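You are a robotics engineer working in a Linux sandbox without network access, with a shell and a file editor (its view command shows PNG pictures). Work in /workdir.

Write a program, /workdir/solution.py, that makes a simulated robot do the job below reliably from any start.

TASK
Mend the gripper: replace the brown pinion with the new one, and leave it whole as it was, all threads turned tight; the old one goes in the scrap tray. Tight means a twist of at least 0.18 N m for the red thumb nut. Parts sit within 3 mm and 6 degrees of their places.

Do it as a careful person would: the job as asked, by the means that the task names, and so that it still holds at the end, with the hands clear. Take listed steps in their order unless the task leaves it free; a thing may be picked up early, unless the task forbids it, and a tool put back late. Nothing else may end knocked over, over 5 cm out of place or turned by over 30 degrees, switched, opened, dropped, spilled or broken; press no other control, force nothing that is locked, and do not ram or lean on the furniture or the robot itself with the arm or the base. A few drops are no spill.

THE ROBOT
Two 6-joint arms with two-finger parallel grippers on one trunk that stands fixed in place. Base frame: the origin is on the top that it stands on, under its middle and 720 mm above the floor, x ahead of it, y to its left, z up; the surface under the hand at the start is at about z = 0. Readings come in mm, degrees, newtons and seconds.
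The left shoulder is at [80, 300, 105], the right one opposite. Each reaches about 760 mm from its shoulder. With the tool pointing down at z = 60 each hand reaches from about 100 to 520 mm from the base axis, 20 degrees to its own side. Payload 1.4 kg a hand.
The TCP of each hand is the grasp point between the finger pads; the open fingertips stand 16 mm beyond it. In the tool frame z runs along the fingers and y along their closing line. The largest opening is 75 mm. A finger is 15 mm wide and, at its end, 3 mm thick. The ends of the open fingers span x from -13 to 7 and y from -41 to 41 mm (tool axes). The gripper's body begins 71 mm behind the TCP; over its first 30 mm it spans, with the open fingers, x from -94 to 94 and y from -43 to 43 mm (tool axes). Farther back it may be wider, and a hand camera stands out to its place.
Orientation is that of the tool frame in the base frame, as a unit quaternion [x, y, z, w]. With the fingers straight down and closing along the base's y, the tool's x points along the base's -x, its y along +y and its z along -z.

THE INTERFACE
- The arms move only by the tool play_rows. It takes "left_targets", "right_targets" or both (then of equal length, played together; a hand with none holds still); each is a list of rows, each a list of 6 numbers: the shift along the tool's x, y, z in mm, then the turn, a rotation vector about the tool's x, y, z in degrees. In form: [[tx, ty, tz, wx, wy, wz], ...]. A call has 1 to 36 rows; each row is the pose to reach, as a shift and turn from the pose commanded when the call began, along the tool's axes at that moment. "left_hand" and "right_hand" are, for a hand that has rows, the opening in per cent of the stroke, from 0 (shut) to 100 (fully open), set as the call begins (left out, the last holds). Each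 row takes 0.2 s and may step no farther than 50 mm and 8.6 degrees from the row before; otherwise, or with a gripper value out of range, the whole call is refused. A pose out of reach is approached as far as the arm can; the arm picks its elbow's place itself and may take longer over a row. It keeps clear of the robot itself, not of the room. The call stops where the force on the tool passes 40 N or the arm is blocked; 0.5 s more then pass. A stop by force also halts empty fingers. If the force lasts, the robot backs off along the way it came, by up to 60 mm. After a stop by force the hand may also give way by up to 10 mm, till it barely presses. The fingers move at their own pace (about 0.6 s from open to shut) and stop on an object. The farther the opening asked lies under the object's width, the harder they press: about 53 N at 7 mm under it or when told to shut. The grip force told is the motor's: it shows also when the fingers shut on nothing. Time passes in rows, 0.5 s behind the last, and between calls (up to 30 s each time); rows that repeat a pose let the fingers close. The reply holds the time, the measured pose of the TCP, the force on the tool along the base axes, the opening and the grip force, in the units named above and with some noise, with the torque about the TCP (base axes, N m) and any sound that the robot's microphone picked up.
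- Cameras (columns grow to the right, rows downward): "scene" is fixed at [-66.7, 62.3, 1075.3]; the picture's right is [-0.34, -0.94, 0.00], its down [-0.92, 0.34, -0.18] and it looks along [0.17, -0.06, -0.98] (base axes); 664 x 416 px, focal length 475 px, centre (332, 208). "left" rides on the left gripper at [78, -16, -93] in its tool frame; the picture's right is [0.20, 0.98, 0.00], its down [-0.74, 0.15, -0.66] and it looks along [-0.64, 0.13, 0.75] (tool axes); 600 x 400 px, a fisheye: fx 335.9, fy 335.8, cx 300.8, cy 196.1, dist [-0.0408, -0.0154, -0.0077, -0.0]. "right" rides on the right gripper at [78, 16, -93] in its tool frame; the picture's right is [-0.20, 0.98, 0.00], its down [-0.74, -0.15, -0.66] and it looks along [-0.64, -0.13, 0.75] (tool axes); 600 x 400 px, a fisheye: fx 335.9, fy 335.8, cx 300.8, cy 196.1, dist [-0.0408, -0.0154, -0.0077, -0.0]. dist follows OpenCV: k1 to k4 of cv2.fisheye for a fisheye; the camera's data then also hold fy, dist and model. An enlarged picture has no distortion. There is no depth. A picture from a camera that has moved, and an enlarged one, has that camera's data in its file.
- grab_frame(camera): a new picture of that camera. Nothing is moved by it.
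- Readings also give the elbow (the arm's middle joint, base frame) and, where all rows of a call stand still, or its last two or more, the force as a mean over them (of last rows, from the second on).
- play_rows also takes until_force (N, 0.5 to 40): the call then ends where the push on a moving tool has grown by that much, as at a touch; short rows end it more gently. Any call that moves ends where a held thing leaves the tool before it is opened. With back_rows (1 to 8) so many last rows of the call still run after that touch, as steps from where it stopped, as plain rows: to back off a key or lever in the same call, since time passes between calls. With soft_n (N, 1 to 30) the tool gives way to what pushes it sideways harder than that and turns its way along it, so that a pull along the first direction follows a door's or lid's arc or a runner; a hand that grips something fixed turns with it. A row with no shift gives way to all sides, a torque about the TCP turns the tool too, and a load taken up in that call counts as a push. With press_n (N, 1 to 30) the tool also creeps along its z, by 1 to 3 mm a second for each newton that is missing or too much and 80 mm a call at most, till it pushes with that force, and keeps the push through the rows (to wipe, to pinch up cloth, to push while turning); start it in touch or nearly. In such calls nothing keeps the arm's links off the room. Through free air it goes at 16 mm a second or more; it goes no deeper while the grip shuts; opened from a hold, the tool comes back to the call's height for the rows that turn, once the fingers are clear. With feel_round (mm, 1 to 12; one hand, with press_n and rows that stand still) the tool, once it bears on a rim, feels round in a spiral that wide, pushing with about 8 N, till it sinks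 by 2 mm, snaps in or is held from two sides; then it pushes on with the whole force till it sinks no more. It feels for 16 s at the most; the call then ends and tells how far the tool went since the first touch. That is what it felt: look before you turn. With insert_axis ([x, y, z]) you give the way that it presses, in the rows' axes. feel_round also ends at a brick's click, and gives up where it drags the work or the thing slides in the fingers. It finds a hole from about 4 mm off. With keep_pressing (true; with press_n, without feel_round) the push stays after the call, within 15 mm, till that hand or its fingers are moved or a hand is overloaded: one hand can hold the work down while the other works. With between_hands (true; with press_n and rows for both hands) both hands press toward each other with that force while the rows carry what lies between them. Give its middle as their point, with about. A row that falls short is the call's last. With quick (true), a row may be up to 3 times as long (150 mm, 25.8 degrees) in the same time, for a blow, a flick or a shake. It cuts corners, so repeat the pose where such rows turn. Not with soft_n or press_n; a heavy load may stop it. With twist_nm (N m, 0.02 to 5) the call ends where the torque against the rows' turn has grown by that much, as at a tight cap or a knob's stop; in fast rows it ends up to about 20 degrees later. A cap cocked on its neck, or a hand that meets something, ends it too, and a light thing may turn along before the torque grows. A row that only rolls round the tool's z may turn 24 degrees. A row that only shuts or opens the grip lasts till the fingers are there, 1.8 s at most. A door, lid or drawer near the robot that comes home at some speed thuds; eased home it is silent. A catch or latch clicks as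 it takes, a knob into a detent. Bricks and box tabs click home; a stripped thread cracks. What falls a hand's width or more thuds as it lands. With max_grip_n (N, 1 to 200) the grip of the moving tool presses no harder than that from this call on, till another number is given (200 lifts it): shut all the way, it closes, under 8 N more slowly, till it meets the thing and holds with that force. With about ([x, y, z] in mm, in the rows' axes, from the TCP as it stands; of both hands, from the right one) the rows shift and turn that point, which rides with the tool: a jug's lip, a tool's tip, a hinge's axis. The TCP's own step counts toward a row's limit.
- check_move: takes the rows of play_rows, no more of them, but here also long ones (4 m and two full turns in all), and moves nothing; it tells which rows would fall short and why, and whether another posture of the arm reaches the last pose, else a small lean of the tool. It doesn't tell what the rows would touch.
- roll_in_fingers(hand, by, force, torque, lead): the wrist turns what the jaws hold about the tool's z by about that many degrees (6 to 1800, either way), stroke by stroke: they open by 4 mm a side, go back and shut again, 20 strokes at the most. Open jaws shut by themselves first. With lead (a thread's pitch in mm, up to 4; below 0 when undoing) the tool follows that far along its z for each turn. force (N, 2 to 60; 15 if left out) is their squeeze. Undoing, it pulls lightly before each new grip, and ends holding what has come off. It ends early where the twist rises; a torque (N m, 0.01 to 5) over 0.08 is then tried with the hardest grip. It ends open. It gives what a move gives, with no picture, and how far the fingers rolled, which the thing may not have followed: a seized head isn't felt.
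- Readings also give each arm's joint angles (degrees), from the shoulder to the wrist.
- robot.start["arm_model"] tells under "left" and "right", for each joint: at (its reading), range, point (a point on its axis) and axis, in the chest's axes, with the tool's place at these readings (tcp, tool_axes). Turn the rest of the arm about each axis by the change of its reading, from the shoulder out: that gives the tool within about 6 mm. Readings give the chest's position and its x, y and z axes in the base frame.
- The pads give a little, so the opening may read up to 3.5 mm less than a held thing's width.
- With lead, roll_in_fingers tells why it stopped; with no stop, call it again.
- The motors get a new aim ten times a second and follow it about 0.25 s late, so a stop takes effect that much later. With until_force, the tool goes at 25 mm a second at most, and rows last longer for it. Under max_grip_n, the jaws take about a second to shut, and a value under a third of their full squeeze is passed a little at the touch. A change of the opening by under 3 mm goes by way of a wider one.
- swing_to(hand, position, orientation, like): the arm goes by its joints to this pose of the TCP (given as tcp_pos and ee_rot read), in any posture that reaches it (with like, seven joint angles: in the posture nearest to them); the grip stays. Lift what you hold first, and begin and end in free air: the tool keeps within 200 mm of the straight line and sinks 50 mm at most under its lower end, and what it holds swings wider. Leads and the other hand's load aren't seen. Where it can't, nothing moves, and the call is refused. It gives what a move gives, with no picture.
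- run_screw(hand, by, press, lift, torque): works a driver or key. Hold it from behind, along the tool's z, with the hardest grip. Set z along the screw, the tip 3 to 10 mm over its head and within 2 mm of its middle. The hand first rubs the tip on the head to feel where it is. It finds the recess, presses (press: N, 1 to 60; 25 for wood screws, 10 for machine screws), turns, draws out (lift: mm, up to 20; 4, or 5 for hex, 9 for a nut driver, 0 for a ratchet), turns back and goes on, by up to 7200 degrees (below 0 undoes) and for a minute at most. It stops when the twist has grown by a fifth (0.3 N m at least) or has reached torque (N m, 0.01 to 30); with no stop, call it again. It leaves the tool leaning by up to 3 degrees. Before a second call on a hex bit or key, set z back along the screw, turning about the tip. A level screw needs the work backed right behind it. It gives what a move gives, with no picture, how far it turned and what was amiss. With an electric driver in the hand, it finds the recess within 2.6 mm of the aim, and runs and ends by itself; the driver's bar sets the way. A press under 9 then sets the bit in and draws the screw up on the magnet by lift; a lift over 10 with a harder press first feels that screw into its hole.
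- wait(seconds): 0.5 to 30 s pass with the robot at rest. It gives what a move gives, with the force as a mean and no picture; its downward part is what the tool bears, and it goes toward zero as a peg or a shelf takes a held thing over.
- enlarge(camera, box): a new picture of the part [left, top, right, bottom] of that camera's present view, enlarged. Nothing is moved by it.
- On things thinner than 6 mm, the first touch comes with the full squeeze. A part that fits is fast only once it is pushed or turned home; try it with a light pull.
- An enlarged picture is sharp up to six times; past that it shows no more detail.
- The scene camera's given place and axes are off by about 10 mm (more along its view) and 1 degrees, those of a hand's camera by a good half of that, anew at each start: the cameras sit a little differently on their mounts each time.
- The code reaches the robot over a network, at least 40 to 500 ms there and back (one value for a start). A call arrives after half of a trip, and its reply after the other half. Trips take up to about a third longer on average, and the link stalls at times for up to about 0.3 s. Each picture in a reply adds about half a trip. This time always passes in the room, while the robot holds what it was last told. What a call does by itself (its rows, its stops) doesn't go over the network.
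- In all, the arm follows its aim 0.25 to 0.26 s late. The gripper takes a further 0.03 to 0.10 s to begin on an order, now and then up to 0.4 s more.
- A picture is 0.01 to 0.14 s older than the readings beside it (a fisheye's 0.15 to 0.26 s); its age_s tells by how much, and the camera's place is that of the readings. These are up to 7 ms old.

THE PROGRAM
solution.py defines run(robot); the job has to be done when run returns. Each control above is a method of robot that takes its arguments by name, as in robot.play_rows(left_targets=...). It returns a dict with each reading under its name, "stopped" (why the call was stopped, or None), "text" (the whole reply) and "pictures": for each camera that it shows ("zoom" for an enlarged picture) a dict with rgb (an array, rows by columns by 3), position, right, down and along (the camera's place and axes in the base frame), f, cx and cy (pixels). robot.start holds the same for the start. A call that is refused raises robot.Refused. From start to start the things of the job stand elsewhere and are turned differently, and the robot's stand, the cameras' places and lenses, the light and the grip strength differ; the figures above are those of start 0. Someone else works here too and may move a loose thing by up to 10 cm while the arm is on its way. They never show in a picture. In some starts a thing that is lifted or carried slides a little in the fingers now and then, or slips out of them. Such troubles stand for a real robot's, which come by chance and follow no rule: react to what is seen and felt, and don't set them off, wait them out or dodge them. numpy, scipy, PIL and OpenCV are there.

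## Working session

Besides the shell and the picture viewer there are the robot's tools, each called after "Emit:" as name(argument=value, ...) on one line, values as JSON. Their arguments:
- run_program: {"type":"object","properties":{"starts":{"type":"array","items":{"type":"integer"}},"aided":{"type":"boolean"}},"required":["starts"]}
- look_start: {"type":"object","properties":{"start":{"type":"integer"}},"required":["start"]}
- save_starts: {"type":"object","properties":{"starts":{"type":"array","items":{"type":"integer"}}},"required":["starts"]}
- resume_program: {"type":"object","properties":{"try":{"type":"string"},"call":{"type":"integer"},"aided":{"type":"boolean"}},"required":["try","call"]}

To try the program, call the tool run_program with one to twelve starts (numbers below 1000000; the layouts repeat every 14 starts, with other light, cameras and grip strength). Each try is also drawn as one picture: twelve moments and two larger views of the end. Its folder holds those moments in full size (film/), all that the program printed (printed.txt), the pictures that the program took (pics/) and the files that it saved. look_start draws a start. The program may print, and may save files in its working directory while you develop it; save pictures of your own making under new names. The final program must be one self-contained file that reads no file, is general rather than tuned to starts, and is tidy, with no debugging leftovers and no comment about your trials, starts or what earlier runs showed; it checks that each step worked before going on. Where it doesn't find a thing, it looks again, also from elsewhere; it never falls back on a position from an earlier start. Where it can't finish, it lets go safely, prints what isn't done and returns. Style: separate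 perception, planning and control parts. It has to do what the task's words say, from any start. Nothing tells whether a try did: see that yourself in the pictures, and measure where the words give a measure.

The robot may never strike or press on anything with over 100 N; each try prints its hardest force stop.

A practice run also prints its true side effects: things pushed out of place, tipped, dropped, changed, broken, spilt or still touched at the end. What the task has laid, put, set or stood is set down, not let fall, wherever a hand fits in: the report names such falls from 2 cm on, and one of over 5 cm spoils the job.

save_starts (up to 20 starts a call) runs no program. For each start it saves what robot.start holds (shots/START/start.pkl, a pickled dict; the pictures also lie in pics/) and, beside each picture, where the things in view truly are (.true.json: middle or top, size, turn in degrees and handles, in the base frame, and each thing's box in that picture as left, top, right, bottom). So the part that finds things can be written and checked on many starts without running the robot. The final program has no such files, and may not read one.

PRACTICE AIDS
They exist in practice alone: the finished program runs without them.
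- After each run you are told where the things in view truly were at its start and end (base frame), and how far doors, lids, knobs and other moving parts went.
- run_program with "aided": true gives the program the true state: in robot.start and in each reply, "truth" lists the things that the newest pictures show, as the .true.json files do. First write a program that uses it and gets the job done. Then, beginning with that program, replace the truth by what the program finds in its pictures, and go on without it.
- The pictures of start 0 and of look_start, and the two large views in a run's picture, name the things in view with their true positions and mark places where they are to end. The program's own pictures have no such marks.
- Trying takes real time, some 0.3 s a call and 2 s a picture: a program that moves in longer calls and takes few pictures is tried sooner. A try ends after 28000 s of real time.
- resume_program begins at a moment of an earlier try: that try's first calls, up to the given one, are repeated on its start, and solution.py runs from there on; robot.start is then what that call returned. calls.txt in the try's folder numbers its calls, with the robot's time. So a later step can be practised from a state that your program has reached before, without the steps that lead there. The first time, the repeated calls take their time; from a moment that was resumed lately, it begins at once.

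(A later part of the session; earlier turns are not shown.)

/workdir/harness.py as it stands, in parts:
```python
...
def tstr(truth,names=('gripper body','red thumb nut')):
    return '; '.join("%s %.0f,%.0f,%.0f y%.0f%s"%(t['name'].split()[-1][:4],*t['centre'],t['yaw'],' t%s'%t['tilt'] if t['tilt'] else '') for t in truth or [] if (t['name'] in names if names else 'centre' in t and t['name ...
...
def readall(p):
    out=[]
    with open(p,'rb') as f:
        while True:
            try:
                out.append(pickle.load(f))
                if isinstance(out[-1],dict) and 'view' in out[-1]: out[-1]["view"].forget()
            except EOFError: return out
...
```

```bash
cd /workdir && grep -n "setback\|hold \|stroke\|sweep" runs/041_start148/log.txt | cut -c1-260 | head -80
```

```text
71:   sweep -34.50214109062179 197.4978589093782 bearing 83
72:   hold [ 0.15 -1.22 -0.38 -0.17  0.01 -0.  ]
80:   hold [ 1.98 -0.63 -1.21 -0.12 -0.23  0.  ]
81:   stroke 180 rise 0.62 [ 1.1  -0.81 -1.4  -0.31 -0.34  0.  ] w 24.8 tw -0.10 t 170.0 body 141,-106,31 y-47; nut 102,-64,70 y176; nut 181,-149,69 y-47
82:   hold [ 1.56 -0.5  -0.05 -0.11 -0.09  0.  ]
83:   stroke 225 rise 1.25 [ 1.16 -0.09 -0.5  -0.1  -0.44  0.  ] w 23.3 tw -0.12 t 184.4 body 141,-106,31 y-47; nut 101,-64,70 y37; nut 180,-149,69 y-47
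84:   hold [ 1.85  0.24 -0.26 -0.31  0.01  0.  ]
85:   stroke 225 rise 1.88 [ 1.03 -0.13  0.43  0.37 -0.5  -0.  ] w 23.5 tw -0.16 t 199.1 body 141,-106,31 y-47; nut 101,-64,71 y-98; nut 181,-149,69 y-47
87:   hold [ 1.93 -0.55 -0.06  0.23 -0.22 -0.  ]
88:   stroke 225 rise 2.50 [-0.17  0.52 -0.42  0.09 -0.31 -0.  ] w 23.5 tw -0.10 t 216.6 body 141,-106,31 y-47; nut 101,-64,71 y125; nut 181,-149,69 y-47
89:   hold [ 1.17 -0.62  0.51 -0.16 -0.02  0.  ]
90:   stroke 225 rise 3.12 [-0.44  0.74 -0.22  0.13 -0.15 -0.  ] w 23.5 tw -0.10 t 231.3 body 141,-106,31 y-47; nut 101,-64,72 y-10; nut 180,-149,69 y-47
91:   hold [ 1.86  0.61 -1.85 -0.05 -0.13 -0.  ]
92:   stroke 225 rise 3.75 [ 0.98  0.25 -0.46 -0.18 -0.25  0.  ] w 23.5 tw -0.13 t 246.0 body 141,-106,31 y-47; nut 101,-64,73 y-145; nut 181,-148,69 y-47
94:   hold [ 2.73 -0.35  2.3   0.15 -0.29 -0.  ]
95:   stroke 225 rise 4.38 [-0.6   0.58  0.16  0.24 -0.21 -0.  ] w 23.5 tw -0.11 t 263.7 body 141,-106,31 y-47; nut 101,-64,73 y79; nut 181,-148,69 y-47
96:   hold [ 1.28 -0.12 -0.24  0.02 -0.08 -0.  ]
97:   stroke 225 rise 5.00 [-0.75 -0.03  0.03 -0.19  0.02 -0.  ] w 23.5 tw -0.14 t 278.4 body 141,-106,31 y-47; nut 101,-64,74 y-56; nut 181,-148,69 y-46
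98:   hold [ 2.34 -1.52 -0.76 -0.25 -0.33  0.  ]
99:   stroke 225 rise 5.62 [-0.77  0.72  0.37 -0.15 -0.17  0.  ] w 23.5 tw -0.09 t 294.5 body 141,-106,31 y-46; nut 101,-64,75 y170; nut 181,-148,69 y-46
101:   hold [ 1.83  0.88  0.79  0.17 -0.02  0.  ]
102:   stroke 225 rise 6.00 [ 0.2   0.56  0.26  0.18 -0.27 -0.  ] w 23.5 tw -0.08 t 312.0 body 141,-106,31 y-47; nut 101,-64,75 y34; nut 181,-148,69 y-47
126:   sweep -69.36449595291288 178.63550404708712 bearing 54
127:   hold [ 0.15 -0.43  0.07  0.02  0.06  0.  ]
135:   hold [ 0.3   0.22 -0.77 -0.15  0.1   0.  ]
136:   stroke 180 rise 0.62 [-0.44 -0.13 -0.88  0.1  -0.14 -0.  ] w 24.3 tw -0.11 t 394.6 body 141,-106,31 y-47; nut 270,-98,16 y-115; nut 181,-148,70 y175
137:   hold [ 1.02 -1.49 -0.32 -0.    0.08 -0.  ]
138:   stroke 225 rise 1.25 [-0.16  0.44  0.16  0.07 -0.23 -0.  ] w 24.7 tw -0.13 t 409.1 body 141,-106,31 y-47; nut 270,-98,16 y-115; nut 181,-148,70 y40
139:   hold [ 1.04 -1.21  0.51 -0.07  0.12 -0.  ]
140:   stroke 225 rise 1.88 [-1.21  1.65 -0.62 -0.11 -0.69 -0.  ] w 24.7 tw -0.16 t 425.6 body 141,-106,31 y-47; nut 270,-98,16 y-115; nut 180,-148,71 y-95
142:   hold [-1.26  0.47 -0.43  0.12 -0.08  0.  ]
143:   stroke 225 rise 2.50 [-0.59  0.61 -0.56 -0.1   0.01  0.  ] w 24.7 tw -0.13 t 442.9 body 141,-106,31 y-47; nut 270,-98,16 y-115; nut 180,-148,72 y130
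144:   hold [ 0.81  0.45  0.59 -0.09  0.01  0.  ]
145:   stroke 225 rise 3.12 [-0.79  1.09  0.05 -0.04 -0.12  0.  ] w 24.7 tw -0.13 t 456.3 body 141,-106,31 y-47; nut 270,-98,16 y-115; nut 180,-148,72 y-5
146:   hold [ 0.44  0.66 -0.55 -0.03  0.05  0.  ]
147:   stroke 225 rise 3.75 [-0.92  0.25 -0.52  0.24 -0.42 -0.  ] w 24.7 tw -0.15 t 469.5 body 141,-106,31 y-47; nut 270,-98,16 y-115; nut 181,-148,73 y-141
149:   hold [-0.81 -0.96  0.86  0.08  0.09 -0.  ]
150:   stroke 225 rise 4.38 [-0.34  1.   -0.13 -0.12 -0.17  0.  ] w 24.7 tw -0.15 t 485.3 body 141,-106,31 y-46; nut 270,-98,16 y-115; nut 181,-148,74 y84
151:   hold [ 1.28  0.45 -0.36  0.13 -0.06  0.  ]
152:   stroke 225 rise 5.00 [-1.25  0.85  1.39  0.27 -0.28 -0.  ] w 24.7 tw -0.13 t 500.3 body 141,-106,31 y-46; nut 270,-98,16 y-115; nut 181,-148,74 y-52
153:   hold [-0.06 -0.56 -0.72 -0.2   0.07  0.  ]
154:   stroke 225 rise 5.62 [-1.31  0.26 -0.37  0.13  0.01  0.  ] w 24.7 tw -0.12 t 513.4 body 141,-106,31 y-46; nut 270,-98,16 y-115; nut 181,-148,75 y173
156:   hold [ 0.48 -0.39 -0.01 -0.07 -0.01  0.  ]
157:   stroke 225 rise 6.00 [-0.53  0.57  0.58  0.18 -0.46 -0.  ] w 24.8 tw -0.12 t 528.0 body 141,-106,31 y-46; nut 270,-98,16 y-115; nut 181,-148,75 y37
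382:   sweep -67.51142441274466 172.48857558725535 bearing 54
383:   stroke -128 rise 5.64 [2.3  0.29 0.03 0.05 0.11 0.  ] w 23.6 tw -0.01 t 1147.5 body 141,-106,31 y-47; nut 270,-98,16 y-115; nut 181,-149,75 y140 t1
385:   hold [ 0.91 -0.31 -1.1  -0.33 -0.19  0.  ]
386:   stroke -180 rise 5.14 [-1.93  1.83 -1.18  0.67  0.97 -0.  ] w 24.8 tw 0.03 t 1161.3 body 142,-106,31 y-47; nut 270,-98,16 y-115; nut 181,-149,74 y-40
387:   hold [-0.02 -0.6  -0.08  0.02 -0.02 -0.  ]
388:   stroke -225 rise 4.52 [-0.17  2.77 -0.06  0.88  0.57 -0.  ] w 23.1 tw 0.01 t 1174.1 body 143,-106,31 y-49; nut 270,-98,16 y-115; nut 181,-150,74 y96 t1
389:   hold [-0.45  1.24  0.44 -0.08  0.05 -0.  ]
390:   stroke -225 rise 3.89 [-0.18  3.53  0.75  1.24  0.45  0.  ] w 23.3 tw -0.03 t 1188.7 body 144,-106,31 y-50; nut 270,-98,16 y-115; nut 181,-151,73 y-128 t1
392:   hold [-0.4   1.83  0.01 -0.    0.05 -0.  ]
393:   stroke -225 rise 3.27 [-0.44  1.74  0.66  0.85  0.17  0.  ] w 23.1 tw 0.02 t 1204.8 body 144,-106,31 y-51; nut 270,-98,16 y-115; nut 181,-151,72 y6
394:   hold [-1.96 -0.53 -1.12  0.11 -0.17 -0.  ]
395:   stroke -225 rise 2.64 [0.87 1.24 0.67 0.63 0.32 0.  ] w 23.5 tw 0.02 t 1220.8 body 145,-106,31 y-52; nut 270,-98,16 y-115; nut 181,-152,72 y141
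396:   hold [ -4.   -23.8   -3.04  -5.84   0.33   0.06]
397:!! setback put in the thumb nut | the fingers missed the nut | body 180,-121,31 y-95; pini 180,-121,33 y174; jaw 192,-110,52 y-94; jaw 168,-132,52 y86; cove 181,-121,53 y-95; nut 270,-98,16 y-115; nut 175,-179,72 y53; pini 121,94,9 y-93; tray 119,94,14 y-1
429:!! setback put in the thumb nut | the arm stopped (out of reach) | body 180,-127,31 y-97; pini 180,-127,33 y170; jaw 193,-116,52 y-97; jaw 168,-136,52 y83; cove 181,-126,53 y-97; nut 270,-98,16 y-115; nut 173,-184,72 y52; pini 121,94,9 y-93; tray 119,94,14
450:   sweep -75.55625108337098 172.44374891662903 bearing 49
452:   hold [ 0.17  0.36 -1.58 -0.09 -0.21 -0.  ]
478:   hold [ 0.56  1.15  1.38 -0.06 -0.09  0.  ]
504:   hold [-1.12  0.86 -0.22 -0.06  0.17 -0.  ]
530:   hold [-0.63 -0.11 -0.88 -0.02 -0.12 -0.  ]
557:   hold [-0.02  0.41  0.74  0.14  0.02  0.  ]
583:   hold [ 0.56 -1.2   0.4  -0.01 -0.03 -0.  ]
612:!! setback put in the thumb nut | the nut doesn't show on its stud | body 181,-124,31 y-97; pini 181,-124,33 y170; jaw 194,-114,52 y-97; jaw 169,-134,52 y83; cove 182,-124,53 y-97; nut 270,-98,16 y-115; nut 174,-182,69 y-176; pini 121,94,9 y-93; tray 119,9
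662:   sweep -53.23967242595363 178.76032757404636 bearing 63
663:   stroke -120 rise 5.67 [ 0.48 -0.48  0.34 -0.24 -0.15  0.  ] w 23.6 tw -0.02 t 1653.9 body 180,-122,31 y-100 t1; nut 190,-65,75 y145 t1; nut 170,-179,70 y-179 t1
665:   hold [-0.07  2.3   0.47  0.17  0.03  0.  ]
666:   stroke -180 rise 5.17 [ 1.53  0.84  0.21  0.29 -0.26 -0.  ] w 24.7 tw 0.10 t 1670.2 body 179,-123,31 y-100; nut 189,-65,74 y-36; nut 169,-180,69 y-179
667:   hold [-0.02 -0.32 -1.3  -0.06 -0.21  0.  ]
668:   stroke -225 rise 4.54 [ 2.61  0.08 -0.48  0.22 -0.32 -0.  ] w 23.6 tw 0.01 t 1685.0 body 180,-122,31 y-100; nut 189,-65,74 y107; nut 170,-180,69 y-178
669:   hold [ 1.13  0.59 -0.63  0.18 -0.22 -0.  ]
670:   stroke -225 rise 3.92 [ 1.02 -0.02  0.65 -0.23 -0.48 -0.  ] w 23.5 tw -0.01 t 1701.4 body 179,-121,31 y-101 t1; nut 190,-64,73 y-116 t1; nut 168,-178,70 y-179 t1
672:   hold [-1.16  1.85  0.69  0.43 -0.3  -0.  ]
673:   stroke -225 rise 3.29 [ 3.48 -0.64  0.95 -0.51 -0.69 -0.  ] w 23.5 tw -0.03 t 1719.2 body 178,-121,31 y-101; nut 190,-64,72 y20; nut 167,-178,69 y180
674:   hold [ 0.04  0.75 -0.14  0.14 -0.21 -0.  ]
675:   stroke -225 rise 2.67 [ 2.57 -0.13  1.38 -0.1  -0.36 -0.  ] w 23.5 tw 0.01 t 1732.3 body 178,-121,31 y-102; nut 190,-64,72 y155; nut 166,-177,69 y179
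676:   hold [-0.69  1.13  1.19  0.22 -0.26 -0.  ]
```

```bash
cd /workdir && cat src/i_handling.py
```

```text
from h_looking import *  # DEV


# =============================================================================
# Control: picking, placing and fitting
# =============================================================================

class Handler:
    """What one hand can do with the parts."""

    HOVER = 35.0
    RESTING = np.array([-75.0, -15, 78, 84, 62, 90])
    NUDGES = ((0, 0), (0, 0), (0.8, 0), (-0.8, 0), (0, 0.8), (0, -0.8))

    def __init__(self, arm, site):
        self.arm, self.site = arm, site
        self.eye, self.planner = Eye(arm, site), Planner(arm, site)
        self.sights = []
        self.calibrated = False

    def survey(self):
        """Lift the hand from where it starts and look over its side of the bench."""
        arm = self.arm
        x, y, z = arm.tool[:3, 3] - 70 * arm.chain.outward(arm.tool[:3, 3])
        arm.move(hand_at(x, y, z + 12, heading_of(arm.tool)))
        self.sights = self.eye.sweep()

    def calibrate(self, thing):
        """Learn the errors of arm and camera from the fingers, and from a thing seen from several sides."""
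        arm, eye = self.arm, self.eye
        views, misses, fingers_known = [(0, 170), (0, 125), (-55, 130), (55, 130)], 0, False
        again = False
        while views:
            joints = self.planner.viewpoint(thing, *views[0])
            if joints is not None:
                self.travel(joints)
                if not fingers_known and eye.check_fingers(arm.FULL_OPENING):
                    fingers_known = True
                    eye.check_fingers(26)
                    arm.grip(arm.FULL_OPENING)
                again = eye.close_look(thing, 14 if again else 30, again)
                if not again and misses < 4:
                    misses += 1
                    self.search(thing)
                    continue
                self.calibrated |= again and fingers_known
            views.pop(0)
        note('cal', arm.calibration.state, 'friction', arm.friction)  # DEV
        if not self.calibrated:
            raise Setback(f"the {thing.name} and the fingers don't show clearly")

    def travel(self, goal, opening=None):
        """Go over all obstacles to these joint readings."""
        if goal is None:
            raise Setback("a pose was out of reach")
        for stop in self.planner.route(goal, max(self.arm.opening, opening or 0)):
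            self.arm.swing(stop, opening=opening)
            opening = None

    def rise(self, height, step=8.0):
        """Go straight up to this height, as far as the wrist allows without leaning."""
        tool = self.arm.tool
        for lift in np.arange(height - tool[2, 3], 0, -5):
            if self.chain_allows(pose((0, 0, lift)) @ tool):
                return self.arm.move(pose((0, 0, lift)) @ tool, step, free=False)

    def chain_allows(self, tool, margin=2.5):
        return self.arm.chain.within_limits(self.arm.joints_for(tool, self.arm.joints), margin)

    def lift_clear(self, tool, height, radius=np.inf):
        """Go to a tool pose at another height, or as high in any pose; if the robot is in the way, make room first."""
        arm, planner = self.arm, self.planner
        for _ in range(3):
            joints = planner.raised(tool, height, radius)
            if joints is not None and planner.passable(planner.route(joints, arm.opening)):
                return self.travel(joints)
            if planner.passable([planner.shrugged(height)]):
                return arm.swing(planner.shrugged(height))
            position = arm.tool[:3, 3]
            shift = np.clip(np.mean(planner.COMFORT) - arm.chain.radius(position), -50, 50)
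            arm.swing(arm.joints_for(pose(shift * arm.chain.outward(position) + (0, 0, 15)) @ arm.tool, arm.joints))
        raise Setback("the hand can't get clear")

    def go_aloft(self):
        """Leave for the height from which the bench is surveyed."""
        x, y, z = self.arm.tool[:3, 3]
        if z < 220:
            self.lift_clear(hand_at(x, y, 0, self.arm.chain.bearing((x, y))), 230, 190)

    def retire(self):
        """Get the arm out of the other one's way."""
        if np.abs(self.arm.joints - self.RESTING).max() > 5:
            self.go_aloft()
            self.arm.swing(np.array([self.arm.joints[0], *self.eye.HIGH_UP]))
            self.arm.swing(np.array([self.RESTING[0], *self.eye.HIGH_UP]))
            self.arm.swing(self.RESTING)

    def look_down_on(self, thing, turn=0, height=150):
        """Go to where the camera has a thing's place before it, if the arm can."""
        joints = self.planner.viewpoint(thing, turn, height + thing.pose[2, 3])
        if joints is not None:
            self.travel(joints, None if self.site.held else 65)
        return joints is not None

    def outlooks(self, thing):
        """Yields sights: from here, then from over a thing's last place, then from all round."""
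        eye = self.eye
        yield [eye.whole()]
        for turn, height in ((0, 190), (70, 170), (-70, 170)):
            if thing.pose is not None and self.look_down_on(thing, turn, height):
                yield [eye.whole()]
        for stance, bearings in ((eye.HIGH_UP, (35, 0, -35, -70, -105, -140)),
                                 (eye.OTHER_WAY, (-70, -35, 0, 35, 70, 95))):
            self.go_aloft()
            sights = eye.sweep(stance, bearings)
            self.site.map_bench(sights, 0 if self.calibrated else self.site.DOUBT)
            yield sights

    def search(self, thing):
        """Find a thing that isn't where it was: standing, or, if it is a part, lying anyhow."""
        site, last, checked = self.site, thing.pose, []
        for sights in self.outlooks(thing):
            found = site.spot(thing, sights)
            if found is not None and (thing.seat is None or last is None):
                if thing is site.body and last is not None and distance(found, last) > 20:
                    site.home = None
                thing.pose = found
                return
            places = [found]
            if thing.seat is not None and last is not None:
                places += [Traces(site, thing, sight.view, sight.camera, sight.screen).place(last, 260)
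                           for sight in sights]
            for place in places:
                if place is not None and sum(distance(place, other) < 25 for other in checked) < 2:
                    thing.pose = place
                    if self.look_down_on(thing, 60 * (len(checked) % 2)):
                        if self.eye.close_look(thing, 30):
                            return
                    elif place is found and site.spot(thing, sights, self.eye.SURE - 0.05) is not None:
                        return
                    thing.pose = last
                    checked.append(place)
        raise Setback(f"the {thing.name} is nowhere to be seen")

    def approach(self, thing, plan):
        """Hover over the tool pose that plan() gives on a thing with an opening, and see the thing from there."""
        for _ in range(5):
            grip, opening = plan()
            before = thing.pose
            self.travel(self.planner.hover(thing.pose @ grip, self.HOVER), opening)
            if not self.eye.close_look(thing):
                self.search(thing)
            elif distance(before, thing.pose) < 10 and angle_between(before, thing.pose) < 24:
                return
        raise Setback(f"the {thing.name} can't be pinned down")

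    def choose_grip(self, part):
        """Settle the grip with which the hand takes a part out of the gripper, or puts it in."""
        body, opening = self.site.body, part.kind.opening
        options = [(0.2 * rank * (part.kind is JAW), body.pose @ part.seat @ grip, opening, grip)
                   for rank, grip in enumerate(part.kind.grips)]
        grip = self.planner.choose(options, self.HOVER, body)
        if grip is None:
            raise Setback(f"the {part.name}'s seat is out of reach")
        part.grip = grip
        return grip

    def approach_seat(self, part):
        """Hover over a part in the gripper, ready to grip it."""
        self.approach(self.site.body, lambda: (part.seat @ self.choose_grip(part), part.kind.opening))

    def close_on(self, part, tool, width):
        """From the hover, grip a part where it has that width."""
        arm, before, near = self.arm, self.arm.opening, tool @ flat(z=-15)
        arm.move(near, 10)
        if arm.gap_to(near) > 10:
            raise Setback(f"something is in the way to the {part.name}")
        arm.settle(near, across=0.9, height=2, turn=0.8, tries=3)
        arm.move(tool, 4, free=False)
        if arm.gap_to(tool) > 4:    # the fingertips may have met the ground
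            tool = pose((0, 0, 2)) @ tool
            arm.move(near, 5, free=False)
            arm.move(tool, 4, free=False)
            if arm.gap_to(tool) > 5:
                raise Setback(f"the fingers don't get round the {part.name}")
        arm.settle(tool, across=1.6, height=0.9, turn=1.5, tries=2)
        note('   close_on', difference(tool, arm.tool))  # DEV
        if not arm.shut_on(width):
            missed = arm.opening
            arm.grip(before)
            raise Setback(f"the fingers shut to {missed:.0f} mm on the {part.name}")

    def take(self, part):
        """The part now goes with the hand."""
        part.in_hand = inverse(self.arm.tool) @ self.site.pose_of(part)
        part.pose, part.fitted, part.width, part.tries = None, None, self.arm.opening, 0

    def check_held(self, part):
        if not (self.arm.holds(part.width) and self.eye.measure_held(part)):
            raise Setback(f"the {part.name} doesn't sit right in the fingers")

    def holds_well(self, part):
        """Whether the part sits in the fingers so that it can go into the gripper."""
        for grip in (part.grip, *part.kind.grips):
            tool = self.site.body.pose @ part.seat @ grip
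            for turn in part.kind.turns:
                in_hand = part.in_hand @ flat(yaw=turn)
                if (angle_between(in_hand, inverse(grip)) < 11 and np.linalg.norm(six(in_hand @ grip)[:3]) < 7
                        and self.planner.reachable(tool, self.HOVER, part.kind.opening)):
                    part.in_hand = in_hand
                    return True
        return False

    def pull_out(self, part):
        """Lift a part out of the gripper."""
        site, arm = self.site, self.arm
        self.approach_seat(part)
        if not self.eye.measure_fitted(part):
            part.fitted = part.seat
        self.close_on(part, site.pose_of(part) @ part.grip, part.kind.width)
        self.take(part)
        start = arm.tool
        for lift in np.arange(5, part.kind.catches[0] + 9, 5):
            arm.move(pose((0, 0, lift)) @ start, 2.5, free=False)
        self.check_held(part)

    def pick_up(self, part, wanted=None):
        """Lift a loose part: by the wanted grip if it stands free for that, else by any."""
        arm, body, kind, choice = self.arm, self.site.body, part.kind, None

        def plan():
            nonlocal choice
            grip = None if wanted is None else self.planner.usual_grip(part, wanted, self.HOVER)
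            choice = grip, kind.width, kind.opening
            if grip is None:
                spare = min(kind.spare, 11)
                options = [(cost, part.pose @ grip, width + spare, (grip, width, width + spare))
                           for cost, grip, width in self.planner.grips_for(part, spare)]
                choice = self.planner.choose(options, self.HOVER, part)
            if choice is None:
                raise OutOfReach(f"the {part.name} is out of reach")
            note('   pick', part.name, 'tilt %.0f lean %.0f slant %.0f width %.0f' % (tilt_of(part.pose), tilt_of(part.pose @ choice[0] @ DOWN), tilt_of(choice[0] @ DOWN), choice[1]), choice[0][:3, 3])  # DEV
            return choice[0], choice[2]

        self.approach(part, plan)
        self.close_on(part, part.pose @ choice[0], choice[1])
        start, lay, stood = arm.tool, part.pose, body.pose
        self.take(part)
        arm.move(pose((0, 0, 8)) @ start @ flat(z=-12), 6, free=False)
        if distance(lay, stood) < 75 and self.eye.track_body() and body.pose[2, 3] > stood[2, 3] + 4:
            arm.move(start, 2, free=False)
            body.pose, part.pose, part.in_hand = stood, lay, None
            raise Setback(f"the whole gripper comes along with the {part.name}")
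        self.check_held(part)

    def shift_body(self, plan):
        """Lift the whole gripper a little by its cover and stand it in the pose that plan() gives, if any."""
        arm, body, cover = self.arm, self.site.body, self.site.cover
        self.approach_seat(cover)
        place = plan()
        if place is None:
            return
        self.close_on(cover, body.pose @ cover.seat @ cover.grip, cover.kind.width)
        arm.shut_on(cover.kind.width, 60)
        start, in_hand = arm.tool, inverse(arm.tool) @ body.pose
        goal = levelled(place) @ inverse(levelled(body.pose)) @ start
        try:
            for lift in range(4, 27, 4):    # the arm sags under the weight
                arm.move(pose((0, 0, lift)) @ start, 2, free=False)
                if arm.tool[2, 3] - start[2, 3] > 5:
                    break
            arm.move(pose((0, 0, lift)) @ goal, 3, free=False)
            note('   shift', lift, difference(goal, arm.tool), arm.force, tstr(arm.robot.truth))  # DEV
            arm.move(pose((0, 0, 4)) @ goal, 2, free=False)
            arm.move(goal, 1.5, free=False)
        finally:
            body.pose = levelled(arm.tool @ in_hand)
        self.let_go(cover, 12)
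        if not self.eye.close_look(body, 40):
            self.search(body)

    def touch_down(self, tool):
        """From the hover, lower what is held till it bears; False if it meets something too early."""
        arm = self.arm
        doubt = min(3 * arm.calibration.height_doubt(arm.joints), 15)
        slack = 2.4 * max(arm.chain.radius(tool[:3, 3]) / 280, 1)     # by which the hand may trail in free air
        arm.move(pose((0, 0, 10 + doubt)) @ tool, 6)
        if arm.gap_to(pose((0, 0, 10 + doubt)) @ tool) > 10:
            return False
        arm.settle(pose((0, 0, 10 + doubt)) @ tool, across=3, height=2, turn=0.7, tries=2)
        for height in np.arange(3 + doubt, -14 - doubt, -2):
            arm.move(pose((0, 0, height)) @ tool, 2, free=False)
            bearing = arm.tool[2, 3] - tool[2, 3]
            if bearing - height > slack * (1 if bearing < 2.5 else 1.8):
                note('   touch at %.1f doubt %.1f' % (bearing, doubt), arm.force)  # DEV
                return bearing < 5 + doubt
        return False

    def let_go(self, part, margin):
        """Open the fingers by a margin and back off; the caller says where the part now is."""
        arm = self.arm
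        arm.grip(min(arm.opening + margin, arm.FULL_OPENING))
        part.in_hand = None
        start = arm.tool
        for gap in (7, 18):
            if self.chain_allows(start @ flat(z=-gap), 1.3):
                arm.move(start @ flat(z=-gap), 4)
        hover = self.planner.hover(start, self.HOVER)
        arm.swing(self.planner.shrugged(start[2, 3] + self.HOVER) if hover is None else hover)

    def put_down(self, part, shared=False):
        """Stand the held part on a free spot of the bench; with shared, on one that both hands reach."""
        refused = []
        while len(refused) < 3:
            place = self.planner.parking(part, refused, shared)
            self.travel(self.planner.hover(place @ self.planner.stance(part) @ inverse(part.in_hand), 22))
            self.check_held(part)
            tool = place @ self.planner.stance(part) @ inverse(part.in_hand)
            if self.touch_down(tool):
                part.pose = self.arm.tool @ part.in_hand
                part.pose[2, 3] -= apply(part.pose, part.shape.corners)[:, 2].min()
                self.let_go(part, 14)
                if not self.eye.close_look(part):
                    self.search(part)
                return
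            refused.append(place)
            self.rise(tool[2, 3] + 40)
        raise Setback(f"the {part.name} finds no footing")

    def scrap(self, part):
        """Lay the held part in the tray."""
        tray, grip = self.site.tray, None

        def plan():
            nonlocal grip
            grips = [(0.3 * abs(lean) + 0.2 * abs(shift), flat(shift, 0, TRAY_FLOOR + 17) @ hand_at(0, 0, 0, yaw, lean))
                     for lean in (0, 10, -10, 20, 30) for shift in (0, 20, -20) for yaw in range(0, 360, 30)]
            options = [(cost, tray.pose @ other, 44, other) for cost, other in grips]
            grip = self.planner.choose(options, self.HOVER + 15, tray)
            if grip is None:
                raise OutOfReach("the tray is out of reach")
            return pose((0, 0, 15)) @ grip, None

        self.approach(tray, plan)
        self.check_held(part)
        tool = tray.pose @ grip
        tool[2, 3] += TRAY_FLOOR - apply(tool @ part.in_hand, part.shape.corners)[:, 2].min()
        if not self.touch_down(tool):
            raise Setback("the tray's floor isn't where it should be")
        part.pose = flat(z=TRAY_FLOOR) @ levelled(self.arm.tool @ part.in_hand)
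        self.let_go(part, 8)
        self.rise(70)
        if not (self.eye.close_look(part) and self.site.in_tray(part.pose[:3, 3], -12)):
            raise Setback(f"the {part.name} doesn't show in the tray")

    def watch(self, part):
        """One picture of both the gripper and the part that is to go in."""
        if not self.eye.track_body():
            raise Setback("the gripper isn't where it was")
        if not self.eye.measure_held(part, fresh=False):
            raise Setback(f"the {part.name} doesn't sit right in the fingers")

    def sink(self, tool):
        """Go down to the pose; whether the hand got there."""
        self.arm.move(tool, 1.2, free=False)
        note('   sink', difference(tool, self.arm.tool), self.arm.force, tstr(self.arm.robot.truth, ('gripper body', 'new pinion', 'yellow jaw', 'slotted cover', 'red thumb nut')))  # DEV
        return self.arm.tool[2, 3] - tool[2, 3]

    def over_seat(self, part, seat, height, nudge=(0, 0)):
        """The tool's pose that has the held part at a height over a seat in the gripper."""
        return self.site.body.pose @ flat(*nudge, height) @ seat @ inverse(part.in_hand)

    def feel_stud(self, nut, seat, foot):
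        """Set the held nut on its stud with the rim round its hole; the height of its foot there."""
        arm, catch = self.arm, nut.kind.catches[0]
        arm.shut_on(nut.width, 60)
        arm.move(self.over_seat(nut, seat, catch + 5), 3)
        self.watch(nut)
        aside = 5.3 * (inverse(self.site.body.pose) @ arm.tool)[:2, 1]
        arm.settle(self.over_seat(nut, seat, catch + 4, aside), foot, across=0.7, height=1, turn=0.8, tries=4)
        for height in np.arange(catch + 1, catch - 8, -1.3):
            if self.sink(self.over_seat(nut, seat, height, aside)) > 2.8:
                return apply(arm.tool, foot)[2]
        raise Setback("the stud can't be felt")

    def correct_depth(self, part, seat, height):
        """One picture tells depth poorly: shift the held part along the line of sight to a height known by touch."""
        tool = self.arm.tool
        error = height - (inverse(self.site.body.pose @ seat) @ tool @ part.in_hand)[2, 3]
        sight = part.in_hand[:3, 3] - self.arm.calibration.mount()[:3, 3]
        part.in_hand = pose(sight * np.clip(error, -3, 3) / (tool[2, :3] @ sight)) @ part.in_hand
        note('   depth error %.2f' % error)  # DEV

    def pass_catch(self, part, seat, catch):
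        """Line the held part up over something that it may catch on, and lower it past."""
        arm, foot, depth = self.arm, part.in_hand[:3, 3], min(catch + 2, 4.5)
        felt = self.feel_stud(part, seat, foot) if part.kind is NUT else None
        for nudge in self.NUDGES:
            if felt is None:
                arm.move(self.over_seat(part, seat, catch + 2), 3, free=catch == part.kind.catches[0])
            else:
                arm.move(pose((0, 0, felt + 2.5 - apply(arm.tool, foot)[2])) @ arm.tool, 1.5, free=False)
            self.watch(part)
            if felt is not None:
                self.correct_depth(part, seat, catch + apply(arm.tool, foot)[2] - felt)
            arm.settle(self.over_seat(part, seat, catch + 1.5, nudge), part.in_hand[:3, 3],
                       across=0.35, height=0.8, turn=0.45, tries=6)
            note('   settled', difference(self.over_seat(part, seat, catch + 1.5, nudge), arm.tool, part.in_hand[:3, 3]))  # DEV
            sunk = depth - self.sink(self.over_seat(part, seat, catch - depth, nudge))
            note('   sunk %.2f' % sunk, 'felt %.2f' % (felt - apply(arm.tool, foot)[2]) if felt else '')  # DEV
            if sunk > 1.75 if felt is None else apply(arm.tool, foot)[2] < felt - 1.25:
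                return
            felt = apply(arm.tool, foot)[2] if felt is None else felt
        raise Setback(f"the {part.name} doesn't go in")

    def check_jaws(self):
        """See, in the last picture, that the jaws that were put in still sit right; any other is to be done again."""
        shifted = [jaw for jaw in self.site.jaws if jaw.done and self.eye.in_view(jaw)
                   and not (self.eye.measure_fitted(jaw) and self.sits_right(jaw, 1.3))]
        for jaw in shifted:
            jaw.done = False
        if shifted:
            raise Setback("a jaw has shifted in the gripper")

    def lower_into(self, part, seat):
        """Carry the held part over its seat, look at the gripper past it, and bring it down."""
        arm, body, catches = self.arm, self.site.body, part.kind.catches
        aside = pose((0, -62 * np.sign(CAMERA_MOUNT[arm.side][1, 3]) * (part.kind is COVER), 0))
        clear = max(catches[0] + 18, self.site.assembly().corners[:, 2].max() + 8 - seat[2, 3])
        self.approach(body, lambda: (inverse(body.pose) @ self.over_seat(part, seat, clear - self.HOVER) @ aside, None))
        if part.kind is not NUT:
            self.check_jaws()
        self.check_held(part)
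        part.tries += 1
        arm.move(self.over_seat(part, seat, catches[0] + 12))
        for catch in catches:
            self.pass_catch(part, seat, catch)
        for height in (*np.arange(catches[-1] - 7, 0, -4), -2):
            if self.sink(self.over_seat(part, seat, height)) > (6 if height > 0 else 3.8):
                raise Setback(f"the {part.name} sticks on its way down")

    def fit_in(self, part):
        """Put the held part in the gripper, let go and see that it sits right."""
        site, seat = self.site, part.seat
        if part.kind is JAW:
            seat = seat @ flat(np.clip(-0.26 * wrap(yaw_of(site.new.fitted), 30), -0.5, 1))
        self.lower_into(part, seat)
        part.fitted = seat
        self.let_go(part, 7)
        if not (self.eye.track_body(part) and self.eye.measure_fitted(part)):
            raise Setback(f"the {part.name} doesn't show in its seat")
        if not self.sits_right(part):
            raise Setback(f"the {part.name} sits askew")

    @staticmethod
    def sits_right(part, leniency=1.0):
        off = six(inverse(part.seat) @ part.fitted) / leniency
        return np.linalg.norm(off[:2]) < 2.6 and abs(off[2]) < 3 and np.abs(off[3:]).max() < 5

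    def get_clear(self):
        """After a setback: let go of what isn't being carried, and back off."""
        arm, held = self.arm, self.site.held
        if held:
            arm.shut_on(held.width)
            if not arm.holds(held.width):
                held.pose, held.in_hand, held = levelled(arm.tool @ held.in_hand), None, None
        if not held and arm.squeeze > 5:
            arm.grip(min(arm.opening + 10, arm.FULL_OPENING))
        start = arm.tool
        if start[2, 3] < 120:
            self.rise(start[2, 3] + 12, 3)
            self.lift_clear(start, max(start[2, 3] + 25, 125 if not held else 0))

    def find_body(self):
        """See the whole gripper from above, wherever the hand has left it."""
        body, home = self.site.body, self.site.home
        self.look_down_on(body, 0, 170)
        if not self.eye.close_look(body, 25):
            self.search(body)
        self.site.home = home

    def find_again(self, part):
        """Find out where a part that isn't held has got to: into its seat, or anywhere else in any pose."""
        site, eye, body = self.site, self.eye, self.site.body
        last, was_in = site.pose_of(part), part.fitted is not None
        if distance(last, body.pose) < 130:
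            part.pose, part.fitted = None, part.seat if was_in else None
            self.look_down_on(body, 0, 170)
            if not eye.close_look(body, 25):
                part.fitted = None if was_in else part.seat
                if not eye.close_look(body, 25):
                    found = site.spot(body, [eye.whole()])
                    body.pose = body.pose if found is None else found
            if was_in or distance(last, body.pose @ part.seat) < 15:
                last = body.pose @ part.seat
        part.pose, part.fitted = last, None
        self.look_down_on(part, 0, 125)
        if not eye.close_look(part, 35):
            self.search(part)
        for other in site.nuts if part.kind is NUT else ():     # a nut fits either stud
            if other.fitted is None and distance(part.pose, body.pose @ other.seat) < 6:
                part.seat, other.seat = other.seat, part.seat
        off = six(part.kind.nearest(inverse(body.pose @ part.seat) @ part.pose, np.eye(4)))
        note('   found', part.name, part.pose[:3, 3], 'tilt %.0f' % tilt_of(part.pose), 'off seat', off, tstr(self.arm.robot.truth, None))  # DEV
        if np.linalg.norm(off[:2]) < 6 and -5 < off[2] < (10 if part.kind is NUT else 4) and np.abs(off[3:5]).max() < 8:
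            part.pose, part.fitted = None, part.seat @ unsix(off)
```

```bash
cd /workdir && cat calls.py; cat harness.py | head -120; sed -n 393,398p runs/041_start148/log.txt | cut -c1-200; ls runs/041_start148 | head
```

```text
"calls.py RUN a b : short listing of calls"
from harness import *
side=None
for n,k,a,r in readall(f'runs/{sys.argv[1]}/calls.pkl'):
    if int(sys.argv[2])<=n<=int(sys.argv[3]):
        for s in('left','right'):
            if s+'_targets' in a: side=s
        if 'time' not in r or k!='play_rows': print(n,k);continue
        o={x:(round(y,1) if isinstance(y,float) else y) for x,y in a.items() if 'targets' not in x}
        print(n,'t%.1f'%r['time'],len(a[side+'_targets']),o,np.array(r[side+'_tcp_pos']),'F',np.array(r[side+'_force']),'w',r[side+'_gripper_width'],r[side+'_gripper_force'],r['stopped'] or '', tstr(r.get('truth'),sys.argv[4].split(',')) if len(sys.argv)>4 else '')
import os; os.environ["OPENBLAS_NUM_THREADS"]="1"
import sys,pickle,time
sys.path.insert(0,'/workdir/src')
import numpy as np
np.set_printoptions(precision=2,suppress=True,linewidth=200)
def note(*a):
    with open('log.txt','a') as f: print(*a,file=f)
class Rec:
    """records every call (for offline study) and counts them"""
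    def __init__(s,robot,n=0): s._r=robot;s.start=robot.start;s.Refused=robot.Refused;s.n=n;s.last=robot.start;s.truth=robot.start.get('truth');s.seen={}
    def __getattr__(s,k):
        if k.startswith('_'): raise AttributeError(k)
        f=getattr(s._r,k)
        def g(**a):
            s.n+=1
            r=f(**a);s.last=r if 'time' in r else s.last
            if 'truth' in r: s.truth=r['truth']
            ex=[x for x in r['text'].split('\n') if not x.startswith(('stops so far','left_','right_','chest','left joints','right joints','time:','taken')) and 'of its own' not in x]
            if ex or r.get('stopped'): note('   #%d'%s.n,k,r.get('stopped'),ex)
            with open('calls.pkl','ab') as fh: pickle.dump((s.n,k,a,{x:y for x,y in r.items() if x!='pictures'}),fh)
            return r
        return g
    def __getstate__(s): return {'n':s.n}
    def __setstate__(s,d): s.__dict__.update(d)
def thing(truth,name): return [t for t in truth if t['name']==name]
def tstr(truth,names=('gripper body','red thumb nut')):
    return '; '.join("%s %.0f,%.0f,%.0f y%.0f%s"%(t['name'].split()[-1][:4],*t['centre'],t['yaw'],' t%s'%t['tilt'] if t['tilt'] else '') for t in truth or [] if (t['name'] in names if names else 'centre' in t and t['name']!='leaflet'))
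def save(name,obj): pickle.dump(obj,open(name+'.pkl','wb'))
def keep(view,**k):
    view._slopes={};view._edge_maps={}
    with open('views.pkl','ab') as fh: pickle.dump(dict(view=view,**k),fh)
def readall(p):
    out=[]
    with open(p,'rb') as f:
        while True:
            try:
                out.append(pickle.load(f))
                if isinstance(out[-1],dict) and 'view' in out[-1]: out[-1]["view"].forget()
            except EOFError: return out
T0=time.time()
def trace(eye,view,label,items=(),expected=None,**k):
    from a_geometry import six,inverse
    a=eye.arm
    for shape,fit in items:
        note('  #%d %s s%.2f n%d'%(a.robot.n,label,fit.score,fit.count),'' if expected is None else six(inverse(expected)@a.camera@fit.placed))
    import copy;v=copy.copy(view);v.forget()
    if 'sight' in k: k={}
    with open('views.pkl','ab') as fh: pickle.dump(dict(view=v,kind=label,n=a.robot.n,items=[(s,f.placed) for s,f in items],camera=a.camera,mount=a.calibration.mount(),w=a.opening,side=a.side,joints=a.joints,truth=a.robot.truth),fh)
def checkpoint(job,label):
    r=job.robot
    note('== #%d t%.0f real%.0f cpu%.0f mem%.0f'%(r.n,r.last.get('time',0),time.time()-T0,time.process_time(),__import__('resource').getrusage(0).ru_maxrss/1e3),label,'|',tstr(r.truth,None))
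    for s in [s for h in job.handlers.values() for s in h.sights]: s.view.forget()
    for h in job.handlers.values():
        if hasattr(h.eye,'view'): h.eye.view.forget()
    with open('st%d.pkl'%r.n,'wb') as fh: KindPickler(fh).dump(job)
KINDS=('BODY','TRAY','NUT','COVER','JAW','NEW_PINION','OLD_PINION')
class KindPickler(pickle.Pickler):
    def persistent_id(s,o):
        import b_parts
        if isinstance(o,b_parts.Kind): return [k for k in KINDS if getattr(b_parts,k) is o][0]
        if isinstance(o,Rec): return ('robot',o.n)
def restore_job(robot,path):
    import b_parts
    rec=Rec(robot)
    class U(pickle.Unpickler):
        def persistent_load(s,k):
            if isinstance(k,tuple): rec.n=k[1];return rec
            return getattr(b_parts,k)
    return U(open('/workdir/runs/'+path,'rb')).load()
import cv2 as _cv2; _cv2.setNumThreads(1)
def start_number(): return int(os.getcwd().rsplit('start',1)[1])
def inject(plan):
    """practice only: open the fingers on the way. plan: {(part name, 'out'|'in'): (share of the way, lift, turn about tool x, about tool y)}"""
    import k_job as K
    plain=K.Handler.travel
    def travel(self,goal,opening=None):
        part,arm=self.site.held,self.arm
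        key=(part.name,'in' if self.site.old.done else 'out') if part else None
        if key not in plan or goal is None: return plain(self,goal,opening)
        share,lift,rx,ry=plan.pop(key)
        stops=self.planner.route(goal,arm.opening)
        if len(stops)>2: arm.swing(stops.pop(0))
        path=K.between([arm.joints,stops[0]],1);arm.swing(path[min(int(share*len(path)),len(path)-1)])
        for k in (1,-1,.6,-.6,0):
            t=K.pose((0,0,lift))@arm.tool@K.pose(turn=(k*rx,k*ry,0))
            if self.chain_allows(t) and self.planner.passable([arm.joints_for(t,arm.joints)]): arm.move(t);break
        note('   DROP',key,(share,lift,k*rx,k*ry),arm.tool[:3,3])
        arm.grip(min(arm.opening+22,75));arm.pause()
        raise K.Setback('practice drop')
    K.Handler.travel=travel
LIMIT=[1700,3600]
_cp=checkpoint
def checkpoint(job,label):
    _cp(job,label)
    if job.robot.n>LIMIT[0] or time.time()-T0>LIMIT[1]:
        import k_job;raise k_job.Setback('practice limit')
def inject_tilt(which,after,off):
    """practice only: once jaw `after` is in, take jaw `which` and leave it displaced by off, unknown to the program"""
    import k_job as K
    plain=K.Handler.fit_in;todo=[1]
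    def fit_in(self,part):
        plain(self,part);site,arm=self.site,self.arm
        if part is not site.jaws[after] or not todo: return
        todo.clear();jaw=site.jaws[which]
        try:
            self.approach_seat(jaw);self.close_on(jaw,site.pose_of(jaw)@jaw.grip,jaw.kind.width)
            for k,lift in ((1,2),(.6,2),(.3,2)):
                t=K.pose((0,0,lift))@site.body.pose@jaw.seat@K.unsix(np.array(off)*k)@jaw.grip
                if self.chain_allows(t) and self.planner.passable([arm.joints_for(t,arm.joints)]):
                    arm.move(t,2,free=False);break
            note('   TILT',which,k,tstr(arm.robot.truth,('yellow jaw',)))
            self.let_go(jaw,10);self.eye.track_body(jaw)
            note('   TILTED',tstr(arm.robot.truth,('yellow jaw',)))
        except K.Setback as e: note('   TILT failed',e);self.get_clear()
    K.Handler.fit_in=fit_in
LIMIT[:]=[1900,4200]
   stroke -225 rise 3.27 [-0.44  1.74  0.66  0.85  0.17  0.  ] w 23.1 tw 0.02 t 1204.8 body 144,-106,31 y-51; nut 270,-98,16 y-115; nut 181,-151,72 y6
   hold [-1.96 -0.53 -1.12  0.11 -0.17 -0.  ]
   stroke -225 rise 2.64 [0.87 1.24 0.67 0.63 0.32 0.  ] w 23.5 tw 0.02 t 1220.8 body 145,-106,31 y-52; nut 270,-98,16 y-115; nut 181,-152,72 y141
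   hold [ -4.   -23.8   -3.04  -5.84   0.33   0.06]
!! setback put in the thumb nut | the fingers missed the nut | body 180,-121,31 y-95; pini 180,-121,33 y174; jaw 192,-110,52 y-94; jaw 168,-132,52 y86; cove 181,-121,53 y-95; nut 270,-98,16 y-115; nut
== #639 t1234 real1700 cpu67 mem190 put in the thumb nut | body 180,-121,31 y-95; pini 180,-121,33 y174; jaw 192,-110,52 y-94; jaw 168,-132,52 y86; cove 181,-121,53 y-95; nut 270,-98,16 y-115; nut 175
calls.pkl
calls.txt
film
film.png
log.txt
pics
printed.txt
solution.py
st0.pkl
st1048.pkl
```

```bash
cd /workdir && cat > /tmp/q.py <<'E'
import sys; sys.path.insert(0,'/workdir')
from harness import *
for n,k,a,r in readall('runs/041_start148/calls.pkl'):
    if 622<=n<=639 and 'time' in r:
        rows=a.get('right_targets')
        print(n,k,'t%.1f'%r['time'],len(rows) if rows else '',{x:y for x,y in a.items() if 'targets' not in x},np.array(r['right_tcp_pos']),np.array(r['right_joint angles']),'F',r['right_force'],'w',r['right_gripper_width'],tstr(r.get('truth')))
        if n in (632,633,634,635) : print(np.array(rows)[:, :]); print(r['text'][:300])
E
python /tmp/q.py | cut -c1-330
```

```text
622 play_rows t1190.5 4 {'max_grip_n': 40, 'right_hand': 50.666666666666664} [ 179.3 -145.    98.3] [ 39.9 -21.2   0.  127.8  71.9  90.2 100.8] F [0.2, 0.6, -1.2] w 38.2 body 144,-106,31 y-51; nut 270,-98,16 y-115; nut 181,-151,73 y-130
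624 play_rows t1196.6 18 {'quick': True} [ 173.5 -143.6   98.4] [ 65.9 -22.1   0.  128.2  71.4  88.6 -97.4] F [0.8, 2.1, 2.1] w 38.2 body 144,-106,31 y-51; nut 270,-98,16 y-115; nut 181,-151,73 y-130
625 play_rows t1198.0 2 {} [ 172.7 -141.6   98.5] [ 66.4 -22.1   0.  128.2  71.1  88.7 -97.1] F [0.6, -1.2, -0.5] w 38.2 body 144,-106,31 y-51; nut 270,-98,16 y-115; nut 181,-151,73 y-130
626 play_rows t1199.8 4 {'max_grip_n': 30, 'right_hand': 0.0} [ 173.6 -141.6   98. ] [ 66.1 -21.9   0.  128.2  70.9  88.6 -97.2] F [-1.9, -0.4, -0.2] w 23.5 body 144,-106,31 y-51; nut 270,-98,16 y-115; nut 181,-151,73 y-130
627 play_rows t1204.8 20 {'quick': True} [ 179.5 -144.8   97.7] [ 39.3 -21.3   0.  128.2  71.5  89.7 100.5] F [2.5, 2.0, 4.8] w 23.1 body 144,-106,31 y-51; nut 270,-98,16 y-115; nut 181,-151,72 y6
628 play_rows t1206.6 4 {'max_grip_n': 40, 'right_hand': 50.666666666666664} [ 180.3 -144.8   96.9] [ 39.2 -21.    0.  128.2  71.4  89.7 100.6] F [-1.2, -0.7, -0.4] w 38.2 body 144,-106,31 y-51; nut 270,-98,16 y-115; nut 181,-151,72 y5
629 play_rows t1211.2 18 {'quick': True} [ 175.  -141.2   99.1] [ 65.6 -21.2   0.  127.5  71.4  88.5 -97.5] F [0.5, 1.9, 0.7] w 38.2 body 144,-106,31 y-51; nut 270,-98,16 y-115; nut 181,-151,72 y5
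630 play_rows t1212.6 2 {} [ 173.7 -142.6   97.9] [ 65.8 -21.6   0.  128.   71.3  88.5 -97.2] F [1.7, 1.0, 0.8] w 38.2 body 144,-106,31 y-51; nut 270,-98,16 y-115; nut 181,-151,72 y5
631 play_rows t1214.0 2 {} [ 173.8 -142.4   97.8] [ 65.8 -21.6   0.  128.   71.2  88.5 -97.2] F [1.4, -1.0, 1.0] w 38.2 body 144,-106,31 y-51; nut 270,-98,16 y-115; nut 181,-151,72 y5
632 play_rows t1215.8 4 {'max_grip_n': 30, 'right_hand': 0.0} [ 174.6 -141.6   98. ] [ 65.7 -21.6   0.  128.   71.   88.5 -97.3] F [0.6, -0.1, 1.2] w 23.5 body 144,-106,31 y-51; nut 270,-98,16 y-115; nut 181,-151,72 y5
[[ 1.51  1.4   0.09 -0.29 -0.01  0.05]
 [ 1.51  1.4   0.09 -0.29 -0.01  0.05]
 [ 1.51  1.4   0.09 -0.29 -0.01  0.05]
 [ 1.51  1.4   0.09 -0.29 -0.01  0.05]]
time: 1215.8
left_tcp_pos: [396.7, 295.0, 117.5]
left_ee_rot: [-0.001, 1.0, -0.005, -0.01]
left_force: [0.1, -0.2, -0.1]
left_mean force: [0.03, -0.1, -0.17]
left_ft_torque: [0.03, -0.02, -0.01]
left_gripper_width: 75.0
left_gripper_force: 0.1
left_joint angles: [0.5, 25.4, 0.0, 75.2, 80.4, 89.4, 0.
633 play_rows t1220.8 20 {'quick': True} [ 178.1 -144.4   97.8] [ 39.7 -21.8   0.  128.5  71.4  89.6 101.5] F [2.3, 1.3, 6.5] w 23.5 body 145,-106,31 y-52; nut 270,-98,16 y-115; nut 181,-152,72 y141
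[[  -2.51   -0.69    3.1    -0.51   -0.31   12.01]
 [  -1.14   -1.05    3.37   -0.35   -0.21   24.27]
 [  -0.95   -1.84    3.69   -0.2    -0.11   36.1 ]
 [  -0.58   -2.58    3.97   -0.03    0.01   47.93]
 [  -0.03   -3.22    4.23    0.15    0.13   59.76]
 [   0.66   -3.75    4.45    0.36    0.27   71.6 ]
 [   1.48   -4.15    4.62    0.58    0.41   83.43]
 [   2.37   -4.39    4.76    0.82    0.56   95.26]
 [   3.32   -4.48    4.84    1.09    0.71  107.09]
 [   3.35   -1.86    6.85    0.85    1.25  118.94]
 [   2.7     1.6     5.76    1.11    1.5   130.78]
 [   2.96    2.72    5.62    1.25    1.9   142.62]
 [   3.52    3.13    5.63    1.63    2.11  154.45]
 [   3.99    3.67    5.63    2.04    2.32  166.29]
 [   4.34    4.3     5.62    2.49    2.52  178.13]
 [   4.55    5.      5.61   -2.66   -2.43 -169.96]
 [   4.62    5.75    5.59   -2.73   -2.28 -158.11]
 [   4.54    6.52    5.57   -2.77   -2.12 -146.27]
 [   2.92    6.73    5.58   -2.73   -1.96 -134.85]
 [   2.92    6.73    5.58   -2.73   -1.96 -134.85]]
time: 1220.8
left_tcp_pos: [396.7, 295.0, 117.5]
left_ee_rot: [-0.001, 1.0, -0.005, -0.01]
left_force: [0.7, 0.0, 0.4]
left_ft_torque: [0.01, -0.01, 0.0]
left_gripper_width: 75.0
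left_gripper_force: 0.1
left_joint angles: [0.5, 25.4, 0.0, 75.2, 80.4, 89.4, 0.6]
left_elbow: [192.9, 299.2, 343.1]
righ
634 play_rows t1222.7 4 {'max_grip_n': 40, 'right_hand': 50.666666666666664} [ 178.5 -144.3   97.9] [ 39.5 -21.8   0.  128.5  71.4  89.5 101.4] F [0.6, 0.5, -0.1] w 38.4 body 145,-106,31 y-52; nut 270,-98,16 y-115; nut 181,-151,72 y141
[[ 2.81  5.55 -5.79 -1.41  0.69 -0.25]
 [ 2.81  5.55 -5.79 -1.41  0.69 -0.25]
 [ 2.81  5.55 -5.79 -1.41  0.69 -0.25]
 [ 2.81  5.55 -5.79 -1.41  0.69 -0.25]]
time: 1222.7
left_tcp_pos: [396.7, 295.0, 117.5]
left_ee_rot: [-0.001, 1.0, -0.005, -0.01]
left_force: [0.2, 0.5, 0.4]
left_mean force: [-0.14, -0.03, -0.03]
left_ft_torque: [0.02, 0.02, 0.0]
left_gripper_width: 75.0
left_gripper_force: 0.0
left_joint angles: [0.5, 25.4, 0.0, 75.2, 80.4, 89.4, 0.6]

635 play_rows t1227.3 18 {'quick': True} [ 177.  -118.   102.1] [ 66.2 -21.8   0.  127.5  66.3  86.5 -97.7] F [-1.0, 6.4, 2.6] w 38.2 body 156,-108,31 y-65; nut 270,-98,16 y-115; nut 181,-160,72 y75
[[   2.1     4.55   -1.45   -0.51    1.    -13.42]
 [   3.81    3.86   -0.92   -0.62    0.99  -27.09]
 [   4.26    3.7    -0.42   -0.74    0.99  -40.33]
 [   4.79    3.45    0.02   -0.87    1.01  -53.57]
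 [   5.34    3.1     0.39   -1.02    1.04  -66.82]
 [   5.9     2.69    0.7    -1.2     1.08  -80.06]
 [   6.43    2.22    0.93   -1.4     1.11  -93.3 ]
 [   6.93    1.71    1.07   -1.64    1.13 -106.54]
 [   7.38    1.21    0.82   -2.02    1.07 -119.77]
 [   4.51   -5.3     1.98   -1.47    1.7  -133.  ]
 [   4.36   -5.99    1.91   -1.73    1.81 -146.24]
 [   4.35   -6.29    1.87   -2.13    1.82 -159.48]
 [   4.28   -6.52    1.79   -2.57    1.77 -172.72]
 [   4.18   -6.67    1.66    2.85   -1.55  173.99]
 [   4.04   -6.74    1.49    2.87   -1.18  160.75]
 [   3.87   -6.7     1.28    2.84   -0.82  147.51]
 [   2.37   -5.91    1.01    2.74   -0.45  134.7 ]
 [   2.37   -5.91    1.01    2.74   -0.45  134.7 ]]
time: 1227.3
left_tcp_pos: [396.7, 294.9, 117.5]
left_ee_rot: [-0.001, 1.0, -0.005, -0.01]
left_force: [-0.4, 0.9, 0.1]
left_ft_torque: [0.0, 0.01, 0.01]
left_gripper_width: 75.0
left_gripper_force: 0.1
left_joint angles: [0.5, 25.4, 0.0, 75.2, 80.4, 89.4, 0.6]
left_elbow: [192.9, 299.2, 343.1]
righ
636 play_rows t1228.7 2 {} [ 176.2 -135.   101.3] [ 66.4 -22.2   0.  127.8  69.9  88.9 -98.5] F [2.1, 6.6, 2.9] w 38.1 body 174,-118,31 y-88; nut 270,-98,16 y-115; nut 176,-176,71 y52
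637 play_rows t1230.1 2 {} [ 174.9 -138.9  100.8] [ 66.1 -22.5   0.  128.1  70.6  88.7 -98.4] F [1.4, 4.9, 4.1] w 38.1 body 180,-122,31 y-94 t1; nut 270,-98,16 y-115; nut 175,-180,71 y52 t1
638 play_rows t1232.1 4 {'max_grip_n': 30, 'right_hand': 0.0} [ 169.5 -155.2   99.5] [ 66.  -22.4   0.  128.2  74.5  89.2 -98.5] F [-0.5, 0.3, 2.6] w 0.0 body 180,-121,31 y-95; nut 270,-98,16 y-115; nut 175,-179,72 y53
639 play_rows t1233.5 2 {} [ 169.3 -155.7   99.5] [ 66.1 -22.4   0.  128.2  74.6  89.3 -98.4] F [0.7, 1.3, 2.0] w 0.0 body 180,-121,31 y-95; nut 270,-98,16 y-115; nut 175,-179,72 y53
```

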